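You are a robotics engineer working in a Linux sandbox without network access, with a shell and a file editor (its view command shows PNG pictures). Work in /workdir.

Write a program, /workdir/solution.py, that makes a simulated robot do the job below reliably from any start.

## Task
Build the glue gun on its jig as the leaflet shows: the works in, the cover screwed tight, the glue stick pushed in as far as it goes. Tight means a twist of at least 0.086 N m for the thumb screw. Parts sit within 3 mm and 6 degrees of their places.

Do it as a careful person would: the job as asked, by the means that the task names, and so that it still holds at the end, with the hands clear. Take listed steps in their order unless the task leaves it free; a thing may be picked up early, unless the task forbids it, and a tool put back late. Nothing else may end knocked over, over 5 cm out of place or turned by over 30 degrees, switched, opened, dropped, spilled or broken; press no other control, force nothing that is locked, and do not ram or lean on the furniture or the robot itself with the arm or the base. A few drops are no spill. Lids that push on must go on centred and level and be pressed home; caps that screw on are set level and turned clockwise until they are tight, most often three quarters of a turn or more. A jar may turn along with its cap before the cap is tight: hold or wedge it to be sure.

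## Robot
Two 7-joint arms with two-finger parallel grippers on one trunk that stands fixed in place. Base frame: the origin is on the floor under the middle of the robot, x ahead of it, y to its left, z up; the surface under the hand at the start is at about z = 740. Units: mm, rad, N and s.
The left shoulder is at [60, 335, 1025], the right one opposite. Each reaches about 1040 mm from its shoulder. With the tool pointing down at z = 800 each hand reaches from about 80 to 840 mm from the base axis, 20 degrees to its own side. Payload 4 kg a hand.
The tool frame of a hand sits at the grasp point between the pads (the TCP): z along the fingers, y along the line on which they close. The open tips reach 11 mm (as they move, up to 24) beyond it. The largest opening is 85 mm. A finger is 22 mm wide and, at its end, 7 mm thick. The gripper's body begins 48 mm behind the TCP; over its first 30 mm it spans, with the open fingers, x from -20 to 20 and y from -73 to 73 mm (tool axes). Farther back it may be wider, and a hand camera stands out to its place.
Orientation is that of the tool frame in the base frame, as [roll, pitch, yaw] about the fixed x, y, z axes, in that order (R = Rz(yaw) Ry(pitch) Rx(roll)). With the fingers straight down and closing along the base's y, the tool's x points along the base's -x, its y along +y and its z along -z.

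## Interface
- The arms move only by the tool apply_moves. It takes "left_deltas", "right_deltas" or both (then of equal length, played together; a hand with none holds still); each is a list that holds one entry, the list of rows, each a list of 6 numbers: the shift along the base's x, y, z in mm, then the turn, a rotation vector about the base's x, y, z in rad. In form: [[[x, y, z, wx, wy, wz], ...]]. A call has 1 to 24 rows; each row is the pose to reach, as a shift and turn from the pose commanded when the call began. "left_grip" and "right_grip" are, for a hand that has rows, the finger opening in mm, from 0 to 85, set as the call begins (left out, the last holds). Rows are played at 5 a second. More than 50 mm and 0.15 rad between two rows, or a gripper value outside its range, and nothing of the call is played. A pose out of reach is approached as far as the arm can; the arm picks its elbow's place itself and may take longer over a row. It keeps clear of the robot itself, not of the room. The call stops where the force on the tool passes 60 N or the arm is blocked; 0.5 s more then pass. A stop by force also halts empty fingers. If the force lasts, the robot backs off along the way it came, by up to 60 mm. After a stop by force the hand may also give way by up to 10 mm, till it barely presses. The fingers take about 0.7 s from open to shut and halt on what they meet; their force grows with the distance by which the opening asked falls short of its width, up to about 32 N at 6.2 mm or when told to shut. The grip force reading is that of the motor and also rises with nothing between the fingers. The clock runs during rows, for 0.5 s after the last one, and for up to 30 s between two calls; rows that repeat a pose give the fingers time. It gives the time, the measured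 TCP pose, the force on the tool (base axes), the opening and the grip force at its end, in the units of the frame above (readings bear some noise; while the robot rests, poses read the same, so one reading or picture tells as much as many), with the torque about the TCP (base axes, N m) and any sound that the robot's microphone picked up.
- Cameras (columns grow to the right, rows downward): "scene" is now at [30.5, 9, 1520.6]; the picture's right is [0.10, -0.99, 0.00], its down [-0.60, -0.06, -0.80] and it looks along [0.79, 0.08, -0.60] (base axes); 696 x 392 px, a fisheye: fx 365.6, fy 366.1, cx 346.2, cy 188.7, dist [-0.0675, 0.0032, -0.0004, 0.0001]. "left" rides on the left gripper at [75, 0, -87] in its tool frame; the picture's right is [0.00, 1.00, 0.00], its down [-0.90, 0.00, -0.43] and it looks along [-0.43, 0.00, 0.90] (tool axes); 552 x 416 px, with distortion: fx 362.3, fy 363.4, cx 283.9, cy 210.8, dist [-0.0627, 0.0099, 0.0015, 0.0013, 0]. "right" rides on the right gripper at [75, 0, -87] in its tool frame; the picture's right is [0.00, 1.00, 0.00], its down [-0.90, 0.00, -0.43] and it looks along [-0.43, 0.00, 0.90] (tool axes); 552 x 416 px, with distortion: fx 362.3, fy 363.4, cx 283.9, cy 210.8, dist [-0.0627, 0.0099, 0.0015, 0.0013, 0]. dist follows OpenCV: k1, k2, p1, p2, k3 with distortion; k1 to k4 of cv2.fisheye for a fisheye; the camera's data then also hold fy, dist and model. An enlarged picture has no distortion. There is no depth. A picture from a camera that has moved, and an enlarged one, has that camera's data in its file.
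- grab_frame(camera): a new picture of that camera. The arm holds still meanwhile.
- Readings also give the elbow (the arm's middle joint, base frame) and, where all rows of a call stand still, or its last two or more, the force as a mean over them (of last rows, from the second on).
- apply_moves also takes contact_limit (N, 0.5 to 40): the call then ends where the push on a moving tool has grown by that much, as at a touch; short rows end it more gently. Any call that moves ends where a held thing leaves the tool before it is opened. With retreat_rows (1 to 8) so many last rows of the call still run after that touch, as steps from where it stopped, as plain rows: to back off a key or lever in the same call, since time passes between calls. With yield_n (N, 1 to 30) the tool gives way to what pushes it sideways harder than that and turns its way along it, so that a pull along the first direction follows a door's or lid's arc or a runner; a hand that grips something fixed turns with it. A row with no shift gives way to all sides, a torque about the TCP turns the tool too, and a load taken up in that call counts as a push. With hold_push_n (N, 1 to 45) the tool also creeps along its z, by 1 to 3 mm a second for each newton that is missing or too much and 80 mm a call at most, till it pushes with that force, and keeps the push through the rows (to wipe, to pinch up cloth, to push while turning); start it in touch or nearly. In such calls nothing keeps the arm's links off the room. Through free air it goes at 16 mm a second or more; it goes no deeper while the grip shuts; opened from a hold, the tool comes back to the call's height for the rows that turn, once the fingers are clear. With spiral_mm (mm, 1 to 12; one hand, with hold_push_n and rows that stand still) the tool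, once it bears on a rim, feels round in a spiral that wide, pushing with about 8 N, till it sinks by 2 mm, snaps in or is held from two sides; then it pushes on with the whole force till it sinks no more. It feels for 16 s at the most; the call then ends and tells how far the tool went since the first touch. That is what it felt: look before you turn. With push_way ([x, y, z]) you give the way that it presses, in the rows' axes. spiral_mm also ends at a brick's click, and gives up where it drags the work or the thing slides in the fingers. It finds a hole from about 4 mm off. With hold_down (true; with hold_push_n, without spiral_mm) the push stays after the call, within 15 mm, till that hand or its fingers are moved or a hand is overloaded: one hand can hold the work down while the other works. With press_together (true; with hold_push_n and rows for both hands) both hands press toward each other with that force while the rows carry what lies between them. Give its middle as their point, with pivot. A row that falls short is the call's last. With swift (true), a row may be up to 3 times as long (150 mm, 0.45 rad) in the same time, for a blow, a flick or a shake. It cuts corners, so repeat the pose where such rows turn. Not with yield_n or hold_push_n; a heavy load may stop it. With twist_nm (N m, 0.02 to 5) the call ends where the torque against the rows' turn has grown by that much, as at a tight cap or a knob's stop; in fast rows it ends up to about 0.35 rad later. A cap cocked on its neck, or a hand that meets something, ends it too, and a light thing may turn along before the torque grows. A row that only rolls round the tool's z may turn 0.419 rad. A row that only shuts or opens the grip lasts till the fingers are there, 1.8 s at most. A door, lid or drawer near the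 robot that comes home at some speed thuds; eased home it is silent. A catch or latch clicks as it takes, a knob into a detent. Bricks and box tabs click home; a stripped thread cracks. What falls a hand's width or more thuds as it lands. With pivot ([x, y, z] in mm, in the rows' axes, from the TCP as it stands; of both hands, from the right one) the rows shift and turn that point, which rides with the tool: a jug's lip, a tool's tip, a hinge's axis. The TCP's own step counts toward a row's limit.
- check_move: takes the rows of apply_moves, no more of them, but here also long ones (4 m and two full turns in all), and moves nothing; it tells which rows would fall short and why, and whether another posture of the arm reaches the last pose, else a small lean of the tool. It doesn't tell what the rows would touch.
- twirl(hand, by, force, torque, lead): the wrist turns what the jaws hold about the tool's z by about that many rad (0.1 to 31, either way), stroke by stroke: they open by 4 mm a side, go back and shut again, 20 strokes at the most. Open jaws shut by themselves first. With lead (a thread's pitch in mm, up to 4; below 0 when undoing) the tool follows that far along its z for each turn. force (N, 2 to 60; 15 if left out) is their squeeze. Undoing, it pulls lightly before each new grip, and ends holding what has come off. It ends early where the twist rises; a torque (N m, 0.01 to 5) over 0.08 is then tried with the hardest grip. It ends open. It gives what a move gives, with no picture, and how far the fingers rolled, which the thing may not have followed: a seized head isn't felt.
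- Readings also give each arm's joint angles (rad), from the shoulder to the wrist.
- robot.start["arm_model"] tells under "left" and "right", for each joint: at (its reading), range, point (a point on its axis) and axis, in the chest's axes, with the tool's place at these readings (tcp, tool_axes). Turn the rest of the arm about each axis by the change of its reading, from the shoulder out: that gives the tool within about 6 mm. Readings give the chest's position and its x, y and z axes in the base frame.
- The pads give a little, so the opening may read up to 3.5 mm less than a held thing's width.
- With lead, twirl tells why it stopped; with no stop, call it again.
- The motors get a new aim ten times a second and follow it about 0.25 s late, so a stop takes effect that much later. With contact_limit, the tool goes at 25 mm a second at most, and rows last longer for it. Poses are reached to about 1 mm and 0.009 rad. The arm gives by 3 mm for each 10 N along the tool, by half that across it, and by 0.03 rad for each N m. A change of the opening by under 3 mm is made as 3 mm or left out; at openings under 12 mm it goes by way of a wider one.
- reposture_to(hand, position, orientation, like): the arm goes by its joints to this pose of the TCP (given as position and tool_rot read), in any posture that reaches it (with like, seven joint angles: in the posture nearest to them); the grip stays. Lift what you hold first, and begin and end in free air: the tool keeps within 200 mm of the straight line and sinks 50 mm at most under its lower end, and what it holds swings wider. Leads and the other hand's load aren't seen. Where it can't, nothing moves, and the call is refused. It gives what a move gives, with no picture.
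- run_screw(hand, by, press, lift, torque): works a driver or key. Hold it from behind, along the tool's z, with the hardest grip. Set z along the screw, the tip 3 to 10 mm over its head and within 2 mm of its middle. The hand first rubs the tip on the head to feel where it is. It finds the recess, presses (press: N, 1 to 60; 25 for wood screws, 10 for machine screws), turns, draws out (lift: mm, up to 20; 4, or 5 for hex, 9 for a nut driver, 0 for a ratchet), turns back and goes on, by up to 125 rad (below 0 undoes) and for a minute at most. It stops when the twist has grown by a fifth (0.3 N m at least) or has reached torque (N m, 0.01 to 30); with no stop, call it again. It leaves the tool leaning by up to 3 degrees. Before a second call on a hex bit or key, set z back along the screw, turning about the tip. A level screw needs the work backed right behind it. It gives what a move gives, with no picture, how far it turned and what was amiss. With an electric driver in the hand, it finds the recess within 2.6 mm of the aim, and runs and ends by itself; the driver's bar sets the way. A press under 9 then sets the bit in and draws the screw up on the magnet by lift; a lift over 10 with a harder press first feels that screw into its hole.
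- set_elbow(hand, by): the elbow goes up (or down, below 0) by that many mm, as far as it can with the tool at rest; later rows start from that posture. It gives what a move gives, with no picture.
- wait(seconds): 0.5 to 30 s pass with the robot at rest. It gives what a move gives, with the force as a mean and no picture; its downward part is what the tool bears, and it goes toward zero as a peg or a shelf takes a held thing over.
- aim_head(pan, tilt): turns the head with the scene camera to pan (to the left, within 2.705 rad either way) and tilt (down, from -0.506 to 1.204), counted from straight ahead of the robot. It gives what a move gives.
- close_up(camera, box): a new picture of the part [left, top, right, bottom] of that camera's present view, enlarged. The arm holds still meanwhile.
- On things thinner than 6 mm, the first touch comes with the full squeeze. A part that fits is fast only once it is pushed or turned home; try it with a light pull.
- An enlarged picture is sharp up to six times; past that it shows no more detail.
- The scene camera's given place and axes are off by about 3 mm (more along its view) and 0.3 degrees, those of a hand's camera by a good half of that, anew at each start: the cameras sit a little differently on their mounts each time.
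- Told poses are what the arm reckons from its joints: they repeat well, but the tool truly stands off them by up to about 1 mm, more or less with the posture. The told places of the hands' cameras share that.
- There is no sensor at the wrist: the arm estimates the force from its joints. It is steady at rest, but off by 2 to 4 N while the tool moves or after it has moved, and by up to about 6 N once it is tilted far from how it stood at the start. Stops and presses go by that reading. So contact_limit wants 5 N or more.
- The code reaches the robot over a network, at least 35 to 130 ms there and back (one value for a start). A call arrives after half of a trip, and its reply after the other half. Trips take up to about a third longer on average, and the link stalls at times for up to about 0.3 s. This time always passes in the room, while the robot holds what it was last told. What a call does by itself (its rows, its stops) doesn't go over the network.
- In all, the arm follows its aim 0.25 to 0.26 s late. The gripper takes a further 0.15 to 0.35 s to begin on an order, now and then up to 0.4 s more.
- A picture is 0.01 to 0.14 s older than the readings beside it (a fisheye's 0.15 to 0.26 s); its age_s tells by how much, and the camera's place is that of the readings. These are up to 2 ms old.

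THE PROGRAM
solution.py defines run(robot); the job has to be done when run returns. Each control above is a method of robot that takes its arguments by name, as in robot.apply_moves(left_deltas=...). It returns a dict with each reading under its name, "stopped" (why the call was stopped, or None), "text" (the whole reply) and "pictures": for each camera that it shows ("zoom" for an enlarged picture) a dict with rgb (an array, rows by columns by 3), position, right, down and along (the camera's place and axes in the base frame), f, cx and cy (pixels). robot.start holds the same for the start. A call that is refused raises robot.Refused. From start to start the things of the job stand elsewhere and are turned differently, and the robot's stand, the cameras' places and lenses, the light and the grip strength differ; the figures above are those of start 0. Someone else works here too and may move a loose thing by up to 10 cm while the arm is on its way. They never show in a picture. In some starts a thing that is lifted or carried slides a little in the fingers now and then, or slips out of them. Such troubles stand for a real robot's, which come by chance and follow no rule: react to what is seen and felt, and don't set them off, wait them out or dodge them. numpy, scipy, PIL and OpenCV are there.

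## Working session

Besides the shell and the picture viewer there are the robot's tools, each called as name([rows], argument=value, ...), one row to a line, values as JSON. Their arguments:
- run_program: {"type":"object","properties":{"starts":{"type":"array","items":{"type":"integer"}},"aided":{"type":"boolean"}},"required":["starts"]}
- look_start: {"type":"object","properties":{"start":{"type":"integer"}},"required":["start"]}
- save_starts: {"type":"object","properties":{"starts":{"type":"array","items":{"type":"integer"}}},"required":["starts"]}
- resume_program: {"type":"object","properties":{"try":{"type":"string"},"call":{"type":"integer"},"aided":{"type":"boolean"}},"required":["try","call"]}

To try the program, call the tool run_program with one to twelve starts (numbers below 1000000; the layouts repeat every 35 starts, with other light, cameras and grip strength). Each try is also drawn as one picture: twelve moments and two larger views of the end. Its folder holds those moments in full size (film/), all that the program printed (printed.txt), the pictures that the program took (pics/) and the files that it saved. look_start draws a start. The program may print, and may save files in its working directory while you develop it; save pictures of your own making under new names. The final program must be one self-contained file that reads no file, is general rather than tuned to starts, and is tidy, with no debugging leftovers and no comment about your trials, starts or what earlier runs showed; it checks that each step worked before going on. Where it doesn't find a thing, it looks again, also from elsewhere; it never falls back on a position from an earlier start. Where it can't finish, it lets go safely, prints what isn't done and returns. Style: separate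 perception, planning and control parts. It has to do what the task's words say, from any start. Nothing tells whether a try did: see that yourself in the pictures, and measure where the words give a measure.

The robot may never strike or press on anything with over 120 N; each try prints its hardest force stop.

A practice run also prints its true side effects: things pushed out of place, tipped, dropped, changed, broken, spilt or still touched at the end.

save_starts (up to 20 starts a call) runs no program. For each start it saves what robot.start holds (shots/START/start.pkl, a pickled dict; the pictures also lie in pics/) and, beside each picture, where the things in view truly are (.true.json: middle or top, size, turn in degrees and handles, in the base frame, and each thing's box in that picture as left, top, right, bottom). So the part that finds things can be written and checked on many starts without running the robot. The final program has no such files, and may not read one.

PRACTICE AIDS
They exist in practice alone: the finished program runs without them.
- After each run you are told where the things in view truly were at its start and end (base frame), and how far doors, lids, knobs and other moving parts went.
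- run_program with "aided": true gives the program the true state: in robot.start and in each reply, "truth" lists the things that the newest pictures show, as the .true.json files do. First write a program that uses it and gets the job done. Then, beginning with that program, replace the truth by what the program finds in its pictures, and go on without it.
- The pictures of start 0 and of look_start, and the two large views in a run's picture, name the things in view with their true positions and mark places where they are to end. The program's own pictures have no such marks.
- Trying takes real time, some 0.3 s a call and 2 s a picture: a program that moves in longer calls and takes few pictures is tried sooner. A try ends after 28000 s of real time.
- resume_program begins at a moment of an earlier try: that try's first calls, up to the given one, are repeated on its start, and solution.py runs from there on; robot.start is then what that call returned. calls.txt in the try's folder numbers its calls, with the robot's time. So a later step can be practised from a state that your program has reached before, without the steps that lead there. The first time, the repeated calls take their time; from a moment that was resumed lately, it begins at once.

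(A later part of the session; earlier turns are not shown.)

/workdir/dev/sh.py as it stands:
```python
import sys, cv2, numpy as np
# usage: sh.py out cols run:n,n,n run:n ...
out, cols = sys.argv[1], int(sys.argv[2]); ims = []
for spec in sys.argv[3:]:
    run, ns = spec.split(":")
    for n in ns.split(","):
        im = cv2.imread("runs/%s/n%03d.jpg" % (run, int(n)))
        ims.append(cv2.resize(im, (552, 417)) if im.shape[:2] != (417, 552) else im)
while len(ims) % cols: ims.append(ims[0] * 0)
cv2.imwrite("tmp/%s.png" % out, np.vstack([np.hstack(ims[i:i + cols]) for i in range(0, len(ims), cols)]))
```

run_program(starts=[2,6,14,0,4,8])

```text
start 2: the program ran to its end; ended at 850 s after 485 calls; force stops 0; side effects: none; picture: runs/037_start2/film.png
truly, at the start (base frame, mm): heater middle [689.0, 196.0, 758.0], turned -85.0 degrees; red stick sleeve middle [747.0, 296.0, 750.0], turned 99.0 degrees; white feed carriage middle [634.0, 216.0, 758.0], turned -85.0 degrees; black stick guide middle [654.0, 144.0, 758.0], turned 168.0 degrees; glue gun trigger middle [469.0, 25.0, 748.0], turned 106.0 degrees; power switch middle [747.0, 127.0, 754.0], turned 102.0 degrees; pilot light module middle [685.0, 300.0, 761.0], turned -127.0 degrees; battery cell middle [519.0, 187.0, 757.0], turned -96.0 degrees; charging module middle [648.0, 273.0, 757.0], turned -85.0 degrees; glue gun cover middle [616.0, -278.0, 755.0], turned -90.0 degrees; long glue stick middle [749.0, -275.0, 763.0], turned -90.0 degrees; thumb screw middle [543.0, -200.0, 761.0], turned -90.0 degrees; thumb screw middle [709.0, -174.0, 750.0], turned 22.0 degrees; thumb screw middle [501.0, -294.0, 751.0], turned 72.0 degrees; left gun parts board middle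 [612.0, 219.0, 748.0], turned -85.0 degrees; right gun parts board middle [638.0, -275.0, 752.0], turned -90.0 degrees
truly, at the end (base frame, mm): heater middle [691.0, 48.0, 767.0], turned -90.0 degrees; red stick sleeve middle [691.0, -1.0, 767.0], turned 90.0 degrees; white feed carriage middle [691.0, -33.0, 767.0], turned 90.0 degrees; black stick guide middle [691.0, -83.0, 767.0], turned 90.0 degrees; glue gun trigger middle [638.0, -30.0, 765.0], turned -88.0 degrees; power switch middle [666.0, -76.0, 771.0], turned 90.0 degrees; pilot light module middle [670.0, -52.0, 770.0], turned 180.0 degrees; battery cell middle [617.0, -78.0, 766.0], turned 101.0 degrees; charging module middle [569.0, -87.0, 766.0], turned 100.0 degrees; glue gun cover middle [624.0, -28.0, 774.0], turned -90.0 degrees; long glue stick middle [749.0, -275.0, 763.0], turned -90.0 degrees; thumb screw middle [709.0, -174.0, 750.0], turned 22.0 degrees; thumb screw middle [501.0, -294.0, 751.0], turned 72.0 degrees; denim shorts middle [597.0, 564.0, 773.0], its own corners (two of the hem, then the upper outer ends) [[587.0, 518.0, 741.0], [717.0, 527.0, 741.0], [715.0, 632.0, 746.0], [567.0, 657.0, 742.0]], the middle of its top edge [673.0, 584.0, 741.0], 18% lying open; right gun parts board middle [638.0, -275.0, 752.0], turned -90.0 degrees; left gun parts board middle [612.0, 219.0, 748.0], turned -85.0 degrees
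Stopped: the cover does not get to its place. Not done: the cover, the screw 1, the screw 2, the screw 3, the glue stick, the last check of the trigger
t 850 calls 485 real 1240 cpu 118 MB 321

start 6: the program ran to its end; ended at 813 s after 571 calls; force stops 0; side effects: none; picture: runs/037_start6/film.png
truly, at the start (base frame, mm): heater middle [753.0, 282.0, 758.0], turned -90.0 degrees; red stick sleeve middle [641.0, 361.0, 758.0], turned -4.0 degrees; white feed carriage middle [702.0, 325.0, 758.0], turned 71.0 degrees; black stick guide middle [711.0, 253.0, 758.0], turned -26.0 degrees; glue gun trigger middle [511.0, 240.0, 748.0], turned 92.0 degrees; power switch middle [747.0, 389.0, 762.0], turned 112.0 degrees; pilot light module middle [774.0, 371.0, 761.0], turned -89.0 degrees; battery cell middle [623.0, 311.0, 757.0], turned -90.0 degrees; charging module middle [671.0, 369.0, 757.0], turned -98.0 degrees; glue gun cover middle [666.0, -179.0, 755.0], turned -90.0 degrees; long glue stick middle [799.0, -175.0, 763.0], turned -90.0 degrees; thumb screw middle [741.0, -66.0, 748.0], turned -43.0 degrees; thumb screw middle [593.0, -145.0, 761.0], turned -90.0 degrees; thumb screw middle [504.0, -222.0, 748.0], turned -67.0 degrees; right gun parts board middle [688.0, -175.0, 752.0], turned -90.0 degrees; left gun parts board middle [678.0, 310.0, 748.0], turned -90.0 degrees
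truly, at the end (base frame, mm): heater middle [740.0, 148.0, 767.0], turned -90.0 degrees; red stick sleeve middle [740.0, 99.0, 767.0], turned -90.0 degrees; white feed carriage middle [740.0, 68.0, 767.0], turned -90.0 degrees; black stick guide middle [740.0, 18.0, 767.0], turned -90.0 degrees; glue gun trigger middle [687.0, 71.0, 765.0], turned -91.0 degrees; power switch middle [716.0, 24.0, 771.0], turned 90.0 degrees; pilot light module middle [719.0, 48.0, 770.0], turned 180.0 degrees; battery cell middle [666.0, 22.0, 766.0], turned 100.0 degrees; charging module middle [619.0, 13.0, 766.0], turned 100.0 degrees; glue gun cover middle [673.0, 72.0, 774.0], turned -90.0 degrees; long glue stick middle [799.0, -175.0, 763.0], turned -90.0 degrees; thumb screw middle [741.0, -66.0, 748.0], turned -43.0 degrees; thumb screw middle [593.0, -145.0, 761.0], turned -90.0 degrees; thumb screw middle [504.0, -222.0, 748.0], turned -67.0 degrees; yellow backdrop cloth middle [682.0, -558.0, 767.0], its own corners [[619.0, -453.0, 741.0], [684.0, -514.0, 741.0], [743.0, -611.0, 769.0], [721.0, -504.0, 757.0]], 18% lying open; left gun parts board middle [678.0, 310.0, 748.0], turned -90.0 degrees
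Stopped: the cover is nowhere to be seen. Not done: the cover, the screw 1, the screw 2, the screw 3, the glue stick, the last check of the trigger
t 813 calls 571 real 1193 cpu 146 MB 374

start 14: the program ran to its end; ended at 1218 s after 608 calls; force stops 0; side effects: none; picture: runs/037_start14/film.png
truly, at the start (base frame, mm): heater middle [771.0, 230.0, 758.0], turned 114.0 degrees; red stick sleeve middle [697.0, 329.0, 758.0], turned 39.0 degrees; white feed carriage middle [653.0, 196.0, 758.0], turned 70.0 degrees; black stick guide middle [700.0, 205.0, 758.0], turned -90.0 degrees; glue gun trigger middle [520.0, 96.0, 748.0], turned 28.0 degrees; power switch middle [763.0, 318.0, 762.0], turned 154.0 degrees; pilot light module middle [715.0, 295.0, 761.0], turned 48.0 degrees; battery cell middle [540.0, 246.0, 749.0], turned -163.0 degrees; charging module middle [632.0, 338.0, 757.0], turned 116.0 degrees; glue gun cover middle [666.0, -228.0, 755.0], turned -90.0 degrees; long glue stick middle [799.0, -225.0, 763.0], turned -90.0 degrees; thumb screw middle [593.0, -150.0, 761.0], turned -90.0 degrees; thumb screw middle [648.0, -125.0, 750.0], turned 16.0 degrees; thumb screw middle [522.0, -227.0, 748.0], turned -2.0 degrees; left gun parts board middle [678.0, 260.0, 748.0], turned -90.0 degrees; right gun parts board middle [688.0, -225.0, 752.0], turned -90.0 degrees
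truly, at the end (base frame, mm): heater middle [739.0, 100.0, 767.0], turned -89.0 degrees; red stick sleeve middle [739.0, 51.0, 767.0], turned 91.0 degrees; white feed carriage middle [740.0, 20.0, 767.0], turned -90.0 degrees; black stick guide middle [740.0, -30.0, 767.0], turned -89.0 degrees; glue gun trigger middle [687.0, 23.0, 765.0], turned -92.0 degrees; power switch middle [716.0, -23.0, 771.0], turned 91.0 degrees; pilot light module middle [719.0, 0.0, 770.0], turned 1.0 degrees; battery cell middle [667.0, -27.0, 766.0], turned 101.0 degrees; charging module middle [619.0, -36.0, 766.0], turned -78.0 degrees; glue gun cover middle [674.0, 23.0, 774.0], turned -89.0 degrees; long glue stick middle [799.0, -225.0, 763.0], turned -90.0 degrees; thumb screw middle [471.0, 0.0, 751.0], turned 13.0 degrees; thumb screw middle [648.0, -125.0, 750.0], turned 16.0 degrees; denim shorts middle [647.0, 614.0, 773.0], its own corners (two of the hem, then the upper outer ends) [[637.0, 569.0, 741.0], [767.0, 577.0, 741.0], [765.0, 682.0, 746.0], [617.0, 707.0, 742.0]], the middle of its top edge [723.0, 634.0, 741.0], 18% lying open; yellow backdrop cloth middle [682.0, -607.0, 767.0], its own corners [[619.0, -503.0, 741.0], [684.0, -563.0, 741.0], [743.0, -661.0, 769.0], [722.0, -554.0, 757.0]], 18% lying open
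Stopped: the screw 1 does not get to its place. Not done: the screw 1, the screw 2, the screw 3, the glue stick, the last check of the trigger
t 1217 calls 608 real 1983 cpu 240 MB 341

start 0: the program ran to its end; ended at 903 s after 627 calls; force stops 0; side effects: none; picture: runs/037_start0/film.png
truly, at the start (base frame, mm): heater middle [777.0, 152.0, 758.0], turned 60.0 degrees; red stick sleeve middle [744.0, 289.0, 758.0], turned 174.0 degrees; white feed carriage middle [750.0, 231.0, 758.0], turned 49.0 degrees; black stick guide middle [696.0, 171.0, 758.0], turned 14.0 degrees; glue gun trigger middle [534.0, 192.0, 748.0], turned -168.0 degrees; power switch middle [616.0, 318.0, 746.0], turned -149.0 degrees; pilot light module middle [779.0, 288.0, 761.0], turned 73.0 degrees; battery cell middle [515.0, 66.0, 749.0], turned 125.0 degrees; charging module middle [573.0, 304.0, 745.0], turned 164.0 degrees; glue gun cover middle [666.0, -279.0, 755.0], turned -90.0 degrees; long glue stick middle [799.0, -275.0, 763.0], turned -90.0 degrees; thumb screw middle [588.0, -172.0, 749.0], turned 166.0 degrees; thumb screw middle [593.0, -245.0, 761.0], turned -90.0 degrees; thumb screw middle [547.0, -279.0, 748.0], turned -144.0 degrees; right gun parts board middle [688.0, -275.0, 752.0], turned -90.0 degrees; glue gun housing middle [673.0, -28.0, 765.0], turned -90.0 degrees
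truly, at the end (base frame, mm): heater middle [740.0, 49.0, 767.0], turned -89.0 degrees; red stick sleeve middle [740.0, 1.0, 767.0], turned 91.0 degrees; white feed carriage middle [740.0, -30.0, 767.0], turned 91.0 degrees; black stick guide middle [740.0, -81.0, 767.0], turned 91.0 degrees; glue gun trigger middle [687.0, -28.0, 765.0], turned -89.0 degrees; power switch middle [717.0, -74.0, 771.0], turned 91.0 degrees; pilot light module middle [719.0, -50.0, 770.0], turned 91.0 degrees; battery cell middle [667.0, -78.0, 766.0], turned 101.0 degrees; charging module middle [620.0, -87.0, 766.0], turned 101.0 degrees; glue gun cover middle [666.0, -279.0, 755.0], turned -90.0 degrees; long glue stick middle [799.0, -275.0, 763.0], turned -90.0 degrees; thumb screw middle [588.0, -172.0, 749.0], turned 166.0 degrees; thumb screw middle [593.0, -245.0, 761.0], turned -90.0 degrees; thumb screw middle [547.0, -279.0, 748.0], turned -144.0 degrees; denim shorts middle [647.0, 564.0, 773.0], its own corners (two of the hem, then the upper outer ends) [[637.0, 518.0, 741.0], [767.0, 527.0, 741.0], [765.0, 632.0, 746.0], [617.0, 657.0, 742.0]], the middle of its top edge [723.0, 584.0, 741.0], 18% lying open; right gun parts board middle [688.0, -275.0, 752.0], turned -90.0 degrees
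Stopped: the cover is nowhere to be seen. Not done: the cover, the screw 1, the screw 2, the screw 3, the glue stick, the last check of the trigger
t 903 calls 627 real 1344 cpu 155 MB 362

start 4: the program ran to its end; ended at 1766 s after 950 calls; force stops 0; side effects: none; picture: runs/037_start4/film.png
truly, at the start (base frame, mm): heater middle [732.0, 203.0, 758.0], turned 75.0 degrees; red stick sleeve middle [682.0, 319.0, 749.0], turned -167.0 degrees; white feed carriage middle [681.0, 205.0, 758.0], turned 145.0 degrees; black stick guide middle [650.0, 155.0, 758.0], turned -90.0 degrees; glue gun trigger middle [474.0, 100.0, 748.0], turned -74.0 degrees; power switch middle [530.0, 247.0, 762.0], turned -146.0 degrees; pilot light module middle [700.0, 260.0, 761.0], turned -90.0 degrees; battery cell middle [499.0, 178.0, 754.0], turned 101.0 degrees; charging module middle [540.0, 312.0, 745.0], turned -168.0 degrees; glue gun cover middle [622.0, -284.0, 755.0], turned -87.0 degrees; long glue stick middle [756.0, -274.0, 763.0], turned -87.0 degrees; thumb screw middle [546.0, -209.0, 761.0], turned -87.0 degrees; thumb screw middle [534.0, -171.0, 748.0], turned 13.0 degrees; thumb screw middle [489.0, -370.0, 748.0], turned 173.0 degrees; left gun parts board middle [628.0, 210.0, 748.0], turned -90.0 degrees; right gun parts board middle [644.0, -279.0, 752.0], turned -87.0 degrees
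truly, at the end (base frame, mm): heater middle [691.0, 49.0, 767.0], turned -90.0 degrees; red stick sleeve middle [691.0, 0.0, 767.0], turned 90.0 degrees; white feed carriage middle [691.0, -31.0, 767.0], turned 90.0 degrees; black stick guide middle [691.0, -81.0, 767.0], turned -90.0 degrees; glue gun trigger middle [637.0, -26.0, 765.0], turned -96.0 degrees; power switch middle [667.0, -75.0, 771.0], turned 90.0 degrees; pilot light module middle [670.0, -51.0, 770.0], turned 0.0 degrees; battery cell middle [617.0, -77.0, 766.0], turned 100.0 degrees; charging module middle [569.0, -85.0, 766.0], turned -79.0 degrees; glue gun cover middle [624.0, -27.0, 774.0], turned -90.0 degrees; long glue stick middle [756.0, -274.0, 763.0], turned -87.0 degrees; thumb screw middle [465.0, -18.0, 751.0], turned -42.0 degrees; denim shorts middle [597.0, 564.0, 773.0], its own corners (two of the hem, then the upper outer ends) [[587.0, 518.0, 741.0], [717.0, 527.0, 741.0], [715.0, 632.0, 746.0], [567.0, 657.0, 742.0]], the middle of its top edge [673.0, 584.0, 741.0], 18% lying open; right gun parts board middle [644.0, -279.0, 752.0], turned -87.0 degrees; yellow backdrop cloth middle [632.0, -657.0, 767.0], its own corners [[569.0, -553.0, 741.0], [634.0, -613.0, 741.0], [693.0, -711.0, 769.0], [672.0, -604.0, 757.0]], 18% lying open; left gun parts board middle [628.0, 210.0, 748.0], turned -90.0 degrees
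Stopped: the screw 1 does not get to its place. Not done: the screw 1, the screw 2, the screw 3, the glue stick, the last check of the trigger
t 1766 calls 950 real 2927 cpu 250 MB 385

start 8: the program ran to its end; ended at 1007 s after 690 calls; force stops 0; side effects: none; picture: runs/037_start8/film.png
truly, at the start (base frame, mm): heater middle [785.0, 241.0, 758.0], turned -132.0 degrees; red stick sleeve middle [640.0, 359.0, 749.0], turned -140.0 degrees; white feed carriage middle [729.0, 223.0, 758.0], turned 32.0 degrees; black stick guide middle [727.0, 164.0, 749.0], turned -18.0 degrees; glue gun trigger middle [563.0, 228.0, 754.0], turned -51.0 degrees; power switch middle [587.0, 307.0, 762.0], turned -180.0 degrees; pilot light module middle [715.0, 298.0, 761.0], turned 64.0 degrees; battery cell middle [536.0, 111.0, 749.0], turned 10.0 degrees; charging module middle [741.0, 354.0, 749.0], turned 0.0 degrees; glue gun cover middle [643.0, -229.0, 755.0], turned -102.0 degrees; long glue stick middle [773.0, -253.0, 763.0], turned -102.0 degrees; thumb screw middle [653.0, -105.0, 748.0], turned 78.0 degrees; thumb screw middle [711.0, -122.0, 748.0], turned 94.0 degrees; thumb screw middle [557.0, -336.0, 748.0], turned -62.0 degrees; right gun parts board middle [665.0, -230.0, 752.0], turned -102.0 degrees; left gun parts board middle [678.0, 260.0, 748.0], turned -90.0 degrees
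truly, at the end (base frame, mm): heater middle [739.0, 100.0, 767.0], turned -89.0 degrees; red stick sleeve middle [740.0, 51.0, 767.0], turned 91.0 degrees; white feed carriage middle [740.0, 19.0, 767.0], turned 91.0 degrees; black stick guide middle [741.0, -31.0, 767.0], turned -90.0 degrees; glue gun trigger middle [687.0, 22.0, 765.0], turned -89.0 degrees; power switch middle [717.0, -24.0, 771.0], turned 91.0 degrees; pilot light module middle [720.0, -1.0, 770.0], turned 91.0 degrees; battery cell middle [667.0, -27.0, 766.0], turned -79.0 degrees; charging module middle [619.0, -37.0, 766.0], turned -79.0 degrees; glue gun cover middle [673.0, 24.0, 774.0], turned -89.0 degrees; long glue stick middle [773.0, -253.0, 763.0], turned -102.0 degrees; thumb screw middle [653.0, -105.0, 748.0], turned 78.0 degrees; thumb screw middle [711.0, -122.0, 748.0], turned 94.0 degrees; thumb screw middle [557.0, -336.0, 748.0], turned -62.0 degrees; denim shorts middle [647.0, 614.0, 773.0], its own corners (two of the hem, then the upper outer ends) [[637.0, 569.0, 741.0], [767.0, 577.0, 741.0], [765.0, 682.0, 746.0], [617.0, 707.0, 742.0]], the middle of its top edge [723.0, 634.0, 741.0], 18% lying open; yellow backdrop cloth middle [682.0, -607.0, 767.0], its own corners [[619.0, -503.0, 741.0], [684.0, -563.0, 741.0], [743.0, -661.0, 769.0], [722.0, -554.0, 757.0]], 18% lying open
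Stopped: the cover is nowhere to be seen. Not done: the cover, the screw 1, the screw 2, the screw 3, the glue stick, the last check of the trigger
t 1006 calls 690 real 1401 cpu 146 MB 381
```

```bash
cd /workdir && for s in 2 6 0 8; do echo "#### $s"; sed -n '/== the cover/,$p' runs/037_start$s/log.txt | cut -c1-230 | head -32; done
```

```text
#### 2
 457 c267 == the cover
 465 c271   measure cover ok (0.70 0.78 False) at [ 616.1 -278.8  754.8] moved [-0.9 -0.7 -0.6] up (0.00 -0.00 1.00) (n67 n68)
 465 c271  plan cover (right 42.50 final 2.65 9 9) 0.1s
 483 c277  pick ((0.79 430.45) (0.69 0.28)) width 42.50 
 485 c279   held ((0.84 309.86) (0.83 308.81)) [-0.   0.   0.6  0.1  0.2 -0.1] n69
 485 c279   anchor housing (0.00 0.00) [0. 0. 0.] rise 0.00 n70
 489 c281   lower -1.15 xy [-0.1  0.1  0.2 -0.1  0.2] F [-0.7 -0.3  1.4]
 497 c287   anchor jig (0.65 466.41) [-0.4  0.2  0.1] rise 1.63 
 497 c287   measure cover ok (0.73 0.59 False) at [623.2 -28.3 775.8] moved [-0.  -0.2  2.6] up (0.00 -0.00 1.00) (n71 n72)
 497 c287   error cover ([-0.3 -0.2  1.6] [-0.  -0.   0.2]) [1.6 1.6 1.7]
 497 c287  plan cover (right 42.50 final 1.85 9 9) 0.0s
 509 c292  pick ((0.83 468.15) (1.24 0.47)) width 42.50 
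 511 c294   held ((0.82 299.78) (0.82 298.42)) [ 0.1 -0.3  0.3  0.1 -0.  -0.2] n73
 511 c294   anchor housing (0.00 0.00) [0. 0. 0.] rise 0.00 n74
 515 c296   lower -0.22 xy [ 0.6 -0.1  0.1 -0.3  0.2] F [1.  0.2 2.6]
 523 c302   anchor jig (0.62 430.14) [-0.1 -0.1  0. ] rise 0.86 
 523 c302   measure cover ok (0.76 0.60 False) at [623.8 -28.5 775.8] moved [-0.1 -0.1  1.8] up (0.00 -0.00 1.00) (n75 n76)
 523 c302   error cover ([0.1 0.5 1.6] [-0.  -0.   0.1]) [1.6 1.6 1.7]
 523 c302  plan cover (right 42.50 final 1.85 9 9) 0.0s
 535 c307  pick ((0.83 464.48) (1.19 0.44)) width 42.50 
 536 c309   held ((0.83 307.59) (0.82 305.69)) [ 0.5 -0.   0.8  0.1  0.2  0. ] n77
 536 c309   anchor housing (0.00 0.00) [0. 0. 0.] rise 0.00 n78
 540 c311   lower 1.22 xy [ 0.7 -0.6  0.1 -0.1 -0. ] F [-2.5  1.1  4.5]
 549 c317   anchor jig (0.61 417.13) [ 0.2 -0.1  0. ] rise 0.41 
 549 c317   measure cover ok (0.76 0.60 False) at [623.9 -29.  776. ] moved [-0.2 -0.1  0.5] up (0.00 -0.00 1.00) (n79 n80)
 549 c317   error cover ([0.4 0.6 1.7] [-0.  -0.   0.3]) [1.7 1.8 1.8]
 549 c317  plan cover (right 42.50 final 1.85 9 9) 0.0s
 561 c322  pick ((0.83 462.19) (1.35 0.62)) width 42.50 
 562 c324   held ((0.83 308.79) (0.83 309.89)) [0.3 0.  1.4 0.1 0.1 0.2] n81
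 562 c324   anchor housing (0.00 0.00) [0. 0. 0.] rise 0.00 n82
 566 c326   lower -0.64 xy [ 0.5  0.4  0.  -0.3 -0. ] F [ 1.3 -0.3  2.2]
 574 c332   anchor jig (0.62 434.39) [-0.3 -0.  -0.1] rise 0.26 
#### 6
 524 c308 == the cover
 529 c329 find_parts ((screw 1 65 [ 503. -225.  748.]) (screw 2 52 [743. -67. 748.]) (screw 3 48 [ 593. -147.  761.])) MISSING (stick)
 529 c336 find_parts ((stick 54 [570. 230. 752.]))  ()
 542 c338 find_parts () MISSING (cover)
 544 c340 find_parts () MISSING (cover)
 546 c342 find_parts () MISSING (cover)
 548 c344 find_parts () MISSING (cover)
 551 c346 find_parts () MISSING (cover)
 553 c348 find_parts () MISSING (cover)
 557 c350 find_parts () MISSING (cover)
 559 c352 find_parts ((cover 198 [ 667. -180.  755.]))  ()
 569 c357   measure cover ok (0.65 0.32 False) at [ 666.2 -178.2  755.4] moved [-0.6  1.9  0. ] up (-0.00 -0.00 1.00) (n71 n72)
 569 c357  plan cover (right 42.50 final 2.56 4 5) 0.1s
 589 c364  pick ((0.66 302.85) (0.64 0.40)) width 42.50 
 591 c366   held ((0.82 282.20) (0.81 282.63)) [ 0.  -0.8  1.   0.1  0.1 -0.2] n73
 591 c366   anchor housing (0.00 0.00) [0. 0. 0.] rise 0.00 n74
 595 c368   lower -1.44 xy [-0.4 -0.   0.   0.2 -0.1] F [-0.7 -1.5  0.7]
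 604 c374   anchor jig (0.59 451.85) [-0.2  0.8  0.1] rise 2.28 
 604 c374   measure cover NOTFOUND (0.70 0.21 False) at [672.8  72.5 772.8] moved [0. 0. 0.] up (-0.00 -0.00 1.00) (n75 n76)
 612 c393 find_parts ((stick 124 [571. 120. 744.]) (screw 1 65 [ 503. -225.  748.]) (screw 2 52 [743. -67. 748.]) (screw 3 47 [ 605. -150.  745.]))  ()
 623 c395 find_parts () MISSING (cover)
 625 c397 find_parts () MISSING (cover)
 628 c399 find_parts () MISSING (cover)
 630 c401 find_parts () MISSING (cover)
 638 c404 find_parts () MISSING (cover)
 640 c406 find_parts () MISSING (cover)
 644 c408 find_parts () MISSING (cover)
 647 c410 find_parts () MISSING (cover)
 651 c412 find_parts () MISSING (cover)
 653 c414 find_parts () MISSING (cover)
 658 c433 find_parts ((stick 124 [571. 120. 744.]) (screw 1 64 [ 503. -225.  748.]) (screw 2 52 [743. -67. 748.]) (screw 3 47 [ 605. -150.  745.]))  ()
 667 c435 find_parts () MISSING (cover)
#### 0
 674 c391 == the cover
 680 c409 find_parts ((screw 1 55 [ 547. -278.  748.]) (screw 2 51 [ 593. -244.  761.]) (screw 3 38 [ 646. -611.  756.])) MISSING (stick)
 680 c416 find_parts ((stick 59 [ 582. -221.  768.]))  ()
 700 c421   anchor jig (0.60 199.71) [-0.6 -1.2 -0.8] rise 2.10 
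 700 c421   measure cover NOTFOUND (0.25 0.00 False) at [746.4 -72.6 755.4] moved [0. 0. 0.] up (0.00 0.00 1.00) (n79 n80)
 710 c442 find_parts ((screw 1 56 [ 547. -278.  748.]) (screw 2 50 [ 593. -244.  761.]) (screw 3 38 [ 646. -611.  756.])) MISSING (stick)
 710 c449 find_parts ((stick 58 [ 582. -224.  768.]))  ()
 724 c451 find_parts () MISSING (cover)
 727 c453 find_parts () MISSING (cover)
 730 c455 find_parts () MISSING (cover)
 733 c457 find_parts () MISSING (cover)
 735 c459 find_parts () MISSING (cover)
 737 c461 find_parts () MISSING (cover)
 741 c463 find_parts () MISSING (cover)
 743 c465 find_parts () MISSING (cover)
 750 c468 find_parts () MISSING (cover)
 754 c470 find_parts () MISSING (cover)
 756 c488 find_parts ((screw 1 56 [ 547. -278.  748.]) (screw 2 50 [ 593. -244.  761.]) (screw 3 34 [ 648. -618.  748.])) MISSING (stick)
 756 c495 find_parts ((stick 61 [ 582. -224.  768.]))  ()
 773 c499   anchor jig (0.62 209.66) [-0.7 -0.8 -0.6] rise 1.67 
 773 c499   measure cover NOTFOUND (0.25 0.00 False) at [746.3 -72.8 755.4] moved [0. 0. 0.] up (-0.00 0.00 1.00) (n81 n82)
 780 c517 find_parts ((screw 1 56 [ 547. -278.  748.]) (screw 2 51 [ 593. -244.  761.]) (screw 3 38 [ 648. -619.  748.])) MISSING (stick)
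 780 c524 find_parts ((stick 58 [ 582. -224.  768.]))  ()
 796 c528   anchor jig (0.62 211.50) [-0.6 -0.7 -0.5] rise 1.63 
 796 c528   measure cover NOTFOUND (0.26 0.01 False) at [746.3 -72.9 755.4] moved [0. 0. 0.] up (0.00 0.00 1.00) (n83 n84)
 804 c548 find_parts ((screw 1 56 [ 547. -278.  748.]) (screw 2 51 [ 593. -244.  761.]) (screw 3 34 [ 648. -618.  748.])) MISSING (stick)
 804 c555 find_parts ((stick 55 [ 582. -219.  768.]))  ()
 818 c557 find_parts () MISSING (cover)
 821 c559 find_parts () MISSING (cover)
 824 c561 find_parts () MISSING (cover)
 826 c563 find_parts () MISSING (cover)
 833 c566 find_parts () MISSING (cover)
#### 8
 704 c426 == the cover
 709 c447 find_parts ((stick 62 [ 569. -168.  768.]) (screw 1 61 [ 557. -340.  748.]) (screw 2 58 [ 654. -106.  748.]) (screw 3 48 [ 712. -124.  748.]))  ()
 718 c449 find_parts () MISSING (cover)
 721 c451 find_parts () MISSING (cover)
 723 c453 find_parts () MISSING (cover)
 725 c455 find_parts () MISSING (cover)
 728 c457 find_parts () MISSING (cover)
 730 c459 find_parts () MISSING (cover)
 734 c461 find_parts () MISSING (cover)
 736 c463 find_parts ((cover 212 [ 641. -230.  755.]))  ()
 745 c468   measure cover ok (0.67 0.33 False) at [ 642.8 -228.8  755.3] moved [ 1.5  0.9 -0.1] up (0.00 -0.00 1.00) (n82 n83)
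 745 c468  plan cover (right 42.50 final 2.27 4 4) 0.1s
 764 c474  pick ((0.71 347.03) (0.62 0.23)) width 42.40 
 766 c476   held ((0.61 172.88) (0.83 297.85)) [-0.2 -0.4  4.2 -0.1 -1.8 -0.1] n84
 766 c476   anchor housing (0.00 0.00) [0. 0. 0.] rise 0.00 n85
 770 c478   lower -1.48 xy [-0.   0.  -0.1 -0.   0.3] F [ 0.   0.4 -0.2]
 778 c484   anchor jig (0.60 463.04) [ 0.2 -1.4 -0.5] rise 1.83 
 778 c484   measure cover NOTFOUND (0.74 0.24 False) at [672.5  23.4 772.6] moved [0. 0. 0.] up (0.00 0.00 1.00) (n86 n87)
 786 c503 find_parts ((stick 73 [785.  25. 756.]) (screw 1 62 [ 557. -340.  748.]) (screw 2 59 [ 654. -106.  748.]) (screw 3 48 [ 712. -124.  748.]))  ()
 796 c505 find_parts () MISSING (cover)
 798 c507 find_parts () MISSING (cover)
 801 c509 find_parts () MISSING (cover)
 803 c511 find_parts () MISSING (cover)
 810 c514 find_parts () MISSING (cover)
 812 c516 find_parts () MISSING (cover)
 816 c518 find_parts () MISSING (cover)
 818 c520 find_parts () MISSING (cover)
 825 c523 find_parts () MISSING (cover)
 827 c525 find_parts () MISSING (cover)
 830 c544 find_parts ((stick 72 [785.  25. 756.]) (screw 1 62 [ 557. -340.  748.]) (screw 2 59 [ 654. -106.  748.]) (screw 3 48 [ 712. -124.  748.]))  ()
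 840 c546 find_parts () MISSING (cover)
 842 c548 find_parts () MISSING (cover)
```

```bash
cd /workdir && python dev/sh.py a 3 037_start2:67,69,71 037_start6:71,73,75 037_start8:82,84,86 && for s in 14 4; do echo "#### $s"; sed -n '/== the cover/,$p' runs/037_start$s/log.txt | cut -c1-200 | grep -v "MISSING (cover)" | head -48; done
```

```text
#### 14
 627 c344 == the cover
 635 c348   measure cover ok (0.61 0.49 False) at [ 666.7 -229.9  755.4] moved [ 0.9 -1.2 -0. ] up (-0.00 0.00 1.00) (n74 n75)
 635 c348  plan cover (right 42.50 final 2.27 5 5) 0.1s
 652 c354  pick ((0.75 377.32) (2.29 0.50)) width 42.40 
 654 c356   held ((0.84 299.13) (0.84 296.74)) [-0.1 -0.6  0.8  0.1  0.1 -0. ] n76
 654 c356   anchor housing (0.00 0.00) [0. 0. 0.] rise 0.00 n77
 658 c358   lower 5.88 xy [ 0.3  0.8  0.2 -0.3  0.1] F [-1.4 -0.8  1.7]
 666 c361   lower 2.08 xy [-0.2 -0.6 -0.1  0.4  0.2] F [-4.  -0.1  6.4]
 674 c364   lower -1.32 xy [-0.4 -0.2 -0.2  0.1 -0.1] F [-0.5 -0.3  1. ]
 682 c370   anchor jig (0.59 433.38) [ 0.2  1.1 -0. ] rise 1.81 
 682 c370   measure cover ok (0.76 0.43 False) at [674.2  21.9 775.7] moved [-0.1  0.1  3. ] up (0.00 0.00 1.00) (n78 n79)
 682 c370   error cover ([ 0.1 -0.5  1.5] [ 0. -0.  0.]) [1.5 1.5 1.5]
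 682 c370 == the screw 1
 692 c374   measure screw 1 ok (0.68 0.96 False) at [ 522.5 -226.8  749.3] moved [-0.3  1.1  1.3] up (0.00 1.00 -0.00) (n80 n81)
 692 c374  plan screw (left 16 final 22.40 54 35) 5.6s
 714 c381  pick ((0.51 18.91) (0.98 2.44)) width 16.00 
 720 c384   held ((0.79 35.80) (0.83 39.51)) [ 0.3  1.1  0.1 -1.5  1.2  2.3] n82
 720 c384   anchor cover (0.79 319.05) [ 1.  -1.9  0. ] rise 1.01 
 724 c386   lower 9.15 xy [ 0.3 -0.  -0.  -0.1 -0.1] F [ 0.1 -2.8  0.2]
 732 c389   lower 4.95 xy [ 0.1 -0.   0.2  0.1  0.1] F [ 0.2  0.8 -0.8]
 741 c395   anchor cover (0.65 391.12) [ 0.3 -0.2  0.1] rise -0.41 
 741 c395   measure screw 1 NOTFOUND (0.67 0.08 False) at [720.8  45.6 788.6] moved [0. 0. 0.] up (-0.00 -0.00 1.00) (n83 n84)
 746 c409 find_parts ((stick 141 [571.  70. 744.]) (screw 1 50 [ 593. -150.  761.]) (screw 2 43 [ 643. -125.  756.]) (screw 3 40 [ 643. -565.  756.]))  ()
 759 c413   measure screw 1 ok (0.60 1.00 False) at [ 593.4 -150.8  761.6] moved [ 0.3 -0.6  0.1] up (0.00 -0.00 1.00) (n85 n86)
 759 c413  plan screw (left 16 final 4.93 10 10) 0.7s
 768 c418  pick ((0.71 26.00) (0.42 0.12)) width 16.00 
 770 c420   held ((0.67 16.07) (0.72 17.05)) [ 0.8  0.1  0.1  0.1 -0.4 -0. ] n87
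 770 c420   anchor cover (0.87 149.24) [-1.   0.9  0.1] rise 0.90 
 773 c422   lower 23.90 xy [ 0.4 -0.1  0.1 -0.3  0.2] F [-0.3  0.7 -0.8]
 781 c425   lower 23.10 xy [ 0.9 -0.3 -0.1 -0.2 -0. ] F [ 1.9 -1.  -1.4]
 789 c428   lower 22.10 xy [ 0.1 -1.  -0.1 -0.5  0.1] F [-0.3 -0.9 -0.9]
 792 c431   held ((0.50 8.73) (0.82 24.47)) [ -1.6   0.1  -0.3   0.1 -23.2   0.2] n88
 792 c431   anchor cover (0.84 149.16) [-0.8  0.8  0.3] rise 0.73 
 795 c433   lower 22.86 xy [ 0.5  0.4  0.1 -0.2 -0.2] F [-2.5 -2.5 -0.1]
 803 c436   lower 22.36 xy [-0.4 -1.  -0.3 -0.3 -0.2] F [-2.8 -2.3  0.3]
 811 c439   lower 21.86 xy [ 0.1  0.1 -0.1 -0.1 -0.1] F [-2.4 -0.7 -1.2]
 814 c442   held ((0.82 23.75) (0.76 22.26)) [ 0.7 -0.2  0.2 -0.1  0.  -0. ] n89
 814 c442   anchor cover (0.88 140.40) [ 0.1 -0.1 -0.1] rise 0.39 
 816 c444   lower 21.43 xy [ 0.4  0.3 -0.1 -0.1  0.1] F [ 0.6  0.2 -1.2]
 825 c447   lower 19.13 xy [ 0.5 -1.3 -0.  -0.  -0.2] F [-0.7  0.3 -1.7]
 833 c450   lower 9.53 xy [ 3.2 -4.2 -0.4 -0.8  0.1] F [-0.7  1.4 -1.3]
 835 c451  LAY DOWN 15.20
 842 c454   lower -8.39 xy [ 0.6 -1.   0.1  0.1  0.2] F [-2.9 -0.3 -1.1]
 854 c460   measure screw 1 ok (0.65 0.88 False) at [428.    3.6 747.3] moved [-2.6  4.6  4.2] up (0.00 1.00 -0.00) (n90 n91)
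 854 c460  plan screw (right 16 final 21.31 54 35) 5.3s
 872 c466  pick ((0.74 39.66) (1.22 0.24)) width 15.60 
 876 c468   held ((0.74 33.71) (0.75 34.27)) [ 0.4 -0.6  0.1  0.   0.7 -0. ] n92
 876 c468   anchor cover (0.71 259.82) [-0.3  0.9  0.1] rise 0.26 
#### 4
 686 c363 == the cover
 691 c382 find_parts ((screw 1 71 [ 491. -370.  748.]) (screw 2 52 [ 535. -172.  748.]) (screw 3 50 [ 547. -209.  761.])) MISSING (stick)
 691 c389 find_parts ((stick 42 [520. 131. 752.]))  ()
 724 c405 find_parts ((cover 112 [ 627. -280.  755.]))  ()
 730 c409   measure cover NOTFOUND (0.68 0.08 False) at [ 626.8 -280.5  755.4] moved [0. 0. 0.] up (0.00 0.00 1.00) (n82 n83)
 736 c428 find_parts ((screw 1 71 [ 491. -370.  748.]) (screw 2 51 [ 535. -172.  748.]) (screw 3 50 [ 547. -209.  761.])) MISSING (stick)
 736 c435 find_parts ((stick 42 [520. 132. 752.]))  ()
 769 c451 find_parts ((cover 138 [ 626. -281.  755.]))  ()
 775 c455   measure cover ok (0.64 0.42 False) at [ 622.3 -283.8  754.7] moved [-3.8 -2.4 -0.7] up (0.00 -0.00 1.00) (n84 n85)
 775 c455  plan cover (right 42.50 final 1.27 4 4) 0.1s
 786 c460  pick ((0.73 368.41) (0.32 0.28)) width 42.40 
 789 c462   held ((0.81 292.58) (0.81 295.26)) [ 0.2 -0.5  0.9  0.   0.2 -0. ] n86
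 789 c462   anchor housing (0.00 0.00) [0. 0. 0.] rise 0.00 n87
 793 c464   lower -0.61 xy [ 0.5  0.3  0.1 -0.2 -0. ] F [-1.5  1.3  3.3]
 801 c470   anchor jig (0.67 505.71) [-0.5 -0.5 -0.1] rise 2.37 
 801 c470   measure cover ok (0.71 0.30 False) at [623.3 -26.5 775.8] moved [-0.7  0.1  2.1] up (0.00 -0.00 1.00) (n88 n89)
 801 c470   error cover ([-0.5 -0.1  1.5] [-0. -0.  0.]) [1.5 1.5 1.6]
 801 c470  plan cover (right 42.50 final 1.47 4 4) 0.0s
 814 c475  pick ((0.83 458.01) (1.01 0.39)) width 42.40 
 816 c477   held ((0.82 304.94) (0.82 304.48)) [-0.3 -1.2  1.   0.1  0.1 -0.3] n90
 816 c477   anchor housing (0.00 0.00) [0. 0. 0.] rise 0.00 n91
 820 c479   lower 3.17 xy [ 0.6  0.1  0.1 -0.5  0.1] F [-2.5 -0.7  7.7]
 828 c482   lower -0.13 xy [ 0.5  0.  -0.1 -0.3 -0.3] F [-1.6  1.1  2. ]
 836 c488   anchor jig (0.72 579.28) [-0.   0.2  0. ] rise 2.12 
 836 c488   measure cover ok (0.74 0.31 False) at [624.  -27.1 775.7] moved [-0.2 -0.2  1.7] up (0.00 -0.00 1.00) (n92 n93)
 836 c488   error cover ([0.3 0.6 1.5] [-0.  -0.  -0.1]) [1.5 1.5 1.5]
 836 c488  plan cover (right 42.50 final 1.47 4 4) 0.0s
 850 c493  pick ((0.83 457.13) (0.99 0.40)) width 42.40 
 851 c495   held ((0.82 296.33) (0.81 296.03)) [-0.  -0.6  1.   0.   0.1  0. ] n94
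 851 c495   anchor housing (0.00 0.00) [0. 0. 0.] rise 0.00 n95
 855 c497   lower 3.25 xy [ 1.2 -0.1  0.1 -0.3 -0.1] F [-2.1 -0.2  6.6]
 863 c500   lower -0.15 xy [ 0.6  0.3 -0.  -0.2 -0.2] F [-0.9 -0.2  2.8]
 872 c506   anchor jig (0.68 521.45) [0.1 0.  0. ] rise 2.07 
 872 c506   measure cover ok (0.71 0.30 False) at [623.3 -26.3 775.8] moved [-1.   0.3  1.8] up (0.00 -0.00 1.00) (n96 n97)
 872 c506   error cover ([-0.8 -0.1  1.6] [-0.  -0.   0.2]) [1.6 1.6 1.6]
 872 c506  plan cover (right 42.50 final 1.47 4 4) 0.0s
 885 c511  pick ((0.83 457.67) (0.97 0.42)) width 42.40 
 887 c513   held ((0.82 299.31) (0.82 299.20)) [-0.4 -0.9  0.8 -0.   0.  -0.1] n98
 887 c513   anchor housing (0.00 0.00) [0. 0. 0.] rise 0.00 n99
 891 c515   lower 2.86 xy [ 0.5  0.6 -0.1  0.1 -0. ] F [-1.7  2.   7. ]
 899 c518   lower -0.24 xy [-0.   0.3 -0.2  0.1 -0.1] F [-2.8  2.4  2.3]
 907 c524   anchor jig (0.72 567.96) [ 0.1 -0.  -0. ] rise 2.13 
 907 c524   measure cover ok (0.70 0.30 False) at [623.5 -26.7 775.7] moved [0. 0. 2.] up (0.00 -0.00 1.00) (n100 n101)
 907 c524   error cover ([-0.2  0.1  1.5] [-0. -0. -0.]) [1.5 1.5 1.6]
 907 c524  plan cover (right 42.50 final 1.47 4 4) 0.0s
 920 c529  pick ((0.83 460.08) (1.01 0.34)) width 42.40 
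 922 c531   held ((0.82 298.94) (0.81 297.25)) [-0.2 -1.3  0.7  0.   0.1 -0.4] n102
 922 c531   anchor housing (0.00 0.00) [0. 0. 0.] rise 0.00 n103
```

View /workdir/tmp/a.png

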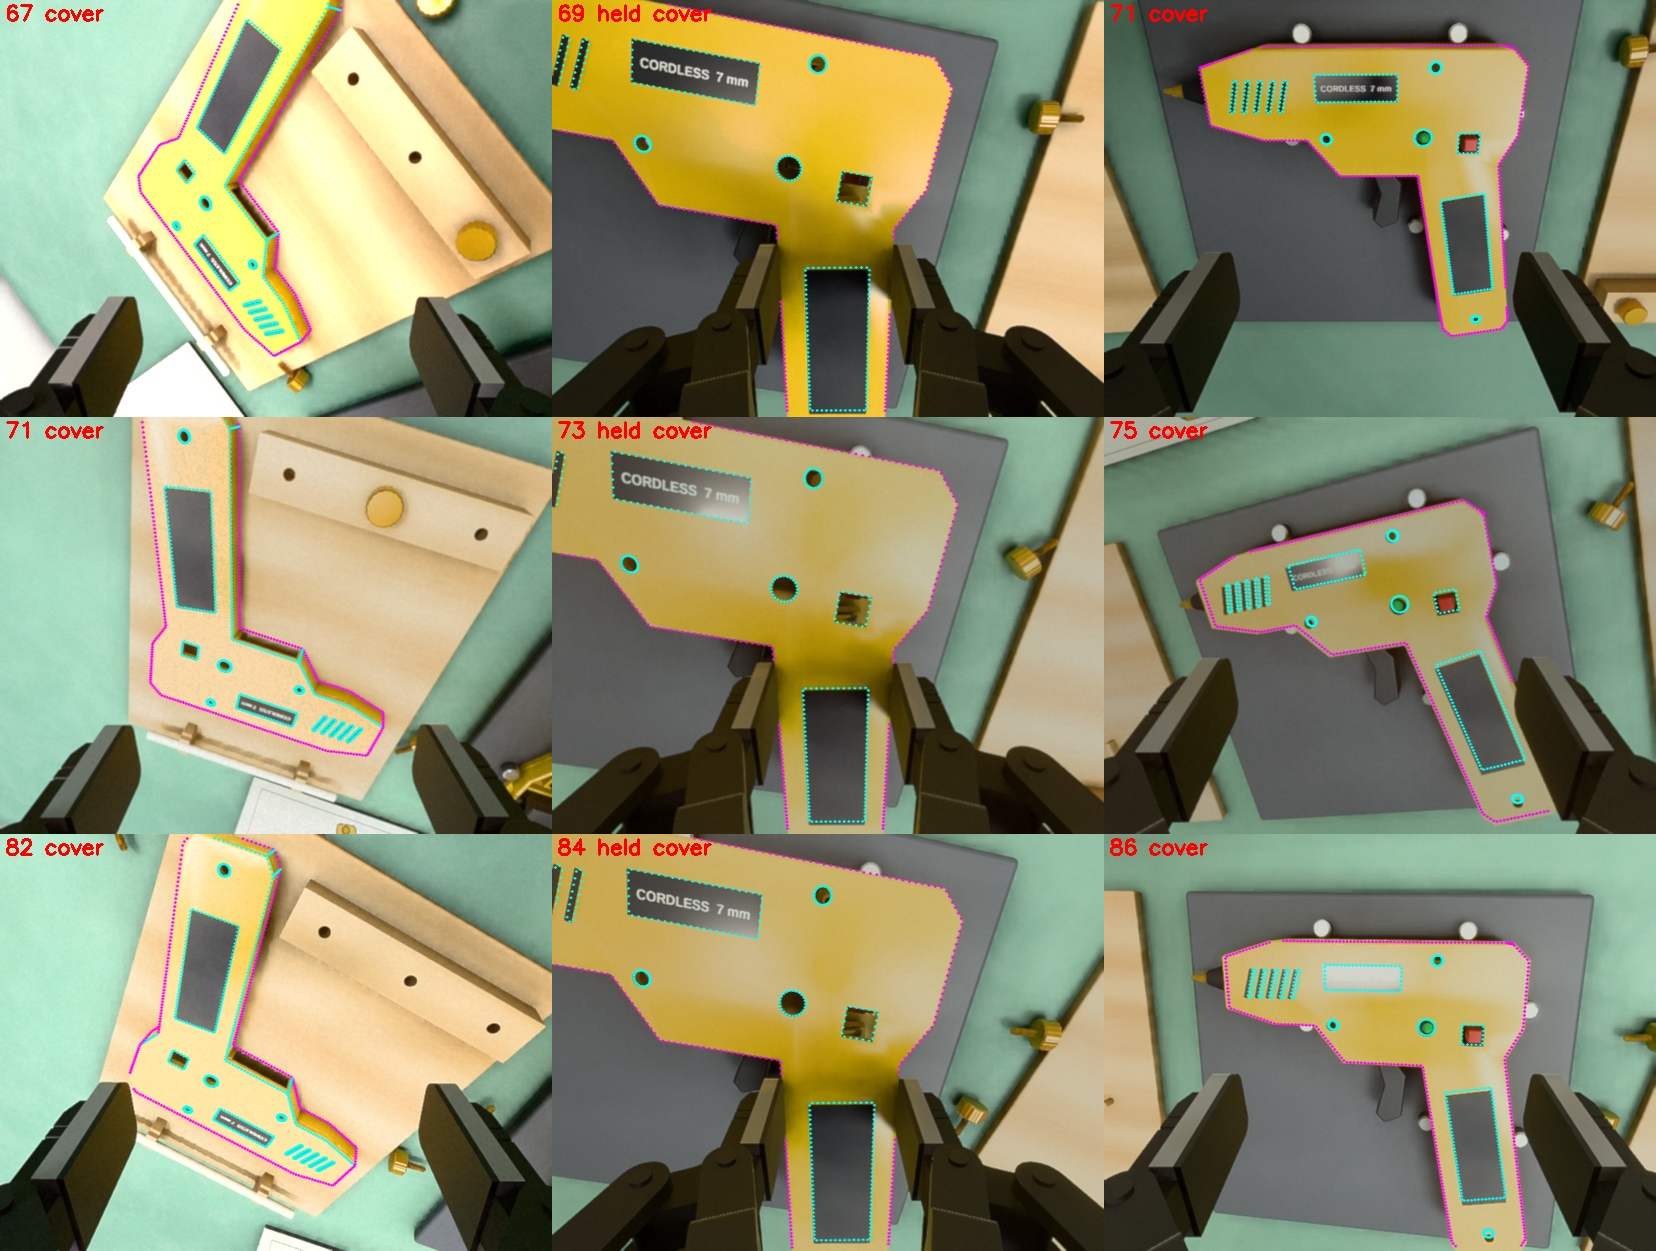

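```bash
cd /workdir && ls runs/037_start6/pics | head -20; python dev/sh.py a 3 037_start14:82,83,84,87,88,89; sed -n '/== the screw 1/,$p' runs/037_start4/log.txt | cut -c1-200 | grep -v "MISSING (cover)" | head -22
```

```text
000_left.json
000_left.png
000_right.json
000_right.png
000_scene.json
000_scene.png
004_zoom.json
004_zoom.png
006_zoom.json
006_zoom.png
008_zoom.json
008_zoom.png
009_zoom.json
009_zoom.png
012_zoom.json
012_zoom.png
014_zoom.json
014_zoom.png
017_scene.json
017_scene.png
1041 c593 == the screw 1
1052 c597   measure screw 1 ok (0.71 0.75 False) at [ 488.8 -369.8  747.7] moved [ 0.  -0.3 -0.3] up (0.00 1.00 -0.00) (n118 n119)
1052 c597  plan screw (right 16 final 29.58 39 50) 5.4s
1065 c601    ! apply_moves stopped in row 1 (right hand): the held thing left the tool; the commanded pose is now the measured one (hardest press of base, trunk or arm so far: 65 N stops so far: 1)
1068 c603  PICK FAILED ((0.75 30.05) (0.57 0.64)) width 22.80 0.00
1076 c607   measure screw 1 ok (0.72 0.83 False) at [ 475.4 -371.8  747.5] moved [-13.3  -2.   -0.6] up (0.00 1.00 -0.00) (n120 n121)
1076 c607  plan screw (right 16 final 25.40 44 45) 4.7s
1091 c612  pick ((0.69 35.62) (0.34 0.39)) width 15.20 
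1095 c614   held ((0.82 35.82) (0.82 36.08)) [-0.  -0.2  0.1 -0.   1.4  0.1] n122
1095 c614   anchor cover (0.68 231.92) [ 0.8 -1.  -0.1] rise 0.33 
1099 c616   lower 5.40 xy [-0.2  0.8  0.  -0.4  0.1] F [-0.6  0.5  0.6]
1109 c622   anchor cover (0.68 395.28) [-0.6  0.8 -0.1] rise 0.01 
1109 c622   measure screw 1 ok (0.74 0.30 True) at [665.2   2.6 786.6] moved [-5.1  4.5 -2.6] up (0.00 0.72 0.70) (n123 n124)
1109 c622   error screw 1 ([-8.1 -8.   0.7] [ 31.  -33.5  -0.1]) 
1109 c622  plan screw (right 16 final 4.77 35 10) 0.9s
1121 c627  pick ((0.70 26.45) (0.39 0.93)) width 15.60 
1129 c630   held ((0.73 24.17) (0.74 25.51)) [-0.  -0.2  0.   0.3  0.5 -0.1] n125
1129 c630   anchor cover (0.64 163.51) [-0.1 -0.3  0.2] rise 0.14 
1133 c632   lower 2.40 xy [-0.2  0.2  0.2  0.4 -0.2] F [-3.   1.3 -4. ]
1141 c638   anchor cover (0.73 474.86) [-0.1  0.3  0. ] rise 0.27 
1141 c638   measure screw 1 NOTFOUND (0.70 0.20 False) at [669.2  -1.9 786.1] moved [0. 0. 0.] up (-0.01 -0.00 1.00) (n126 n127)
1145 c652 find_parts ((screw 1 51 [ 535. -172.  748.]) (screw 2 49 [ 547. -209.  761.]) (screw 3 39 [ 603. -620.  748.])) MISSING (stick)
```

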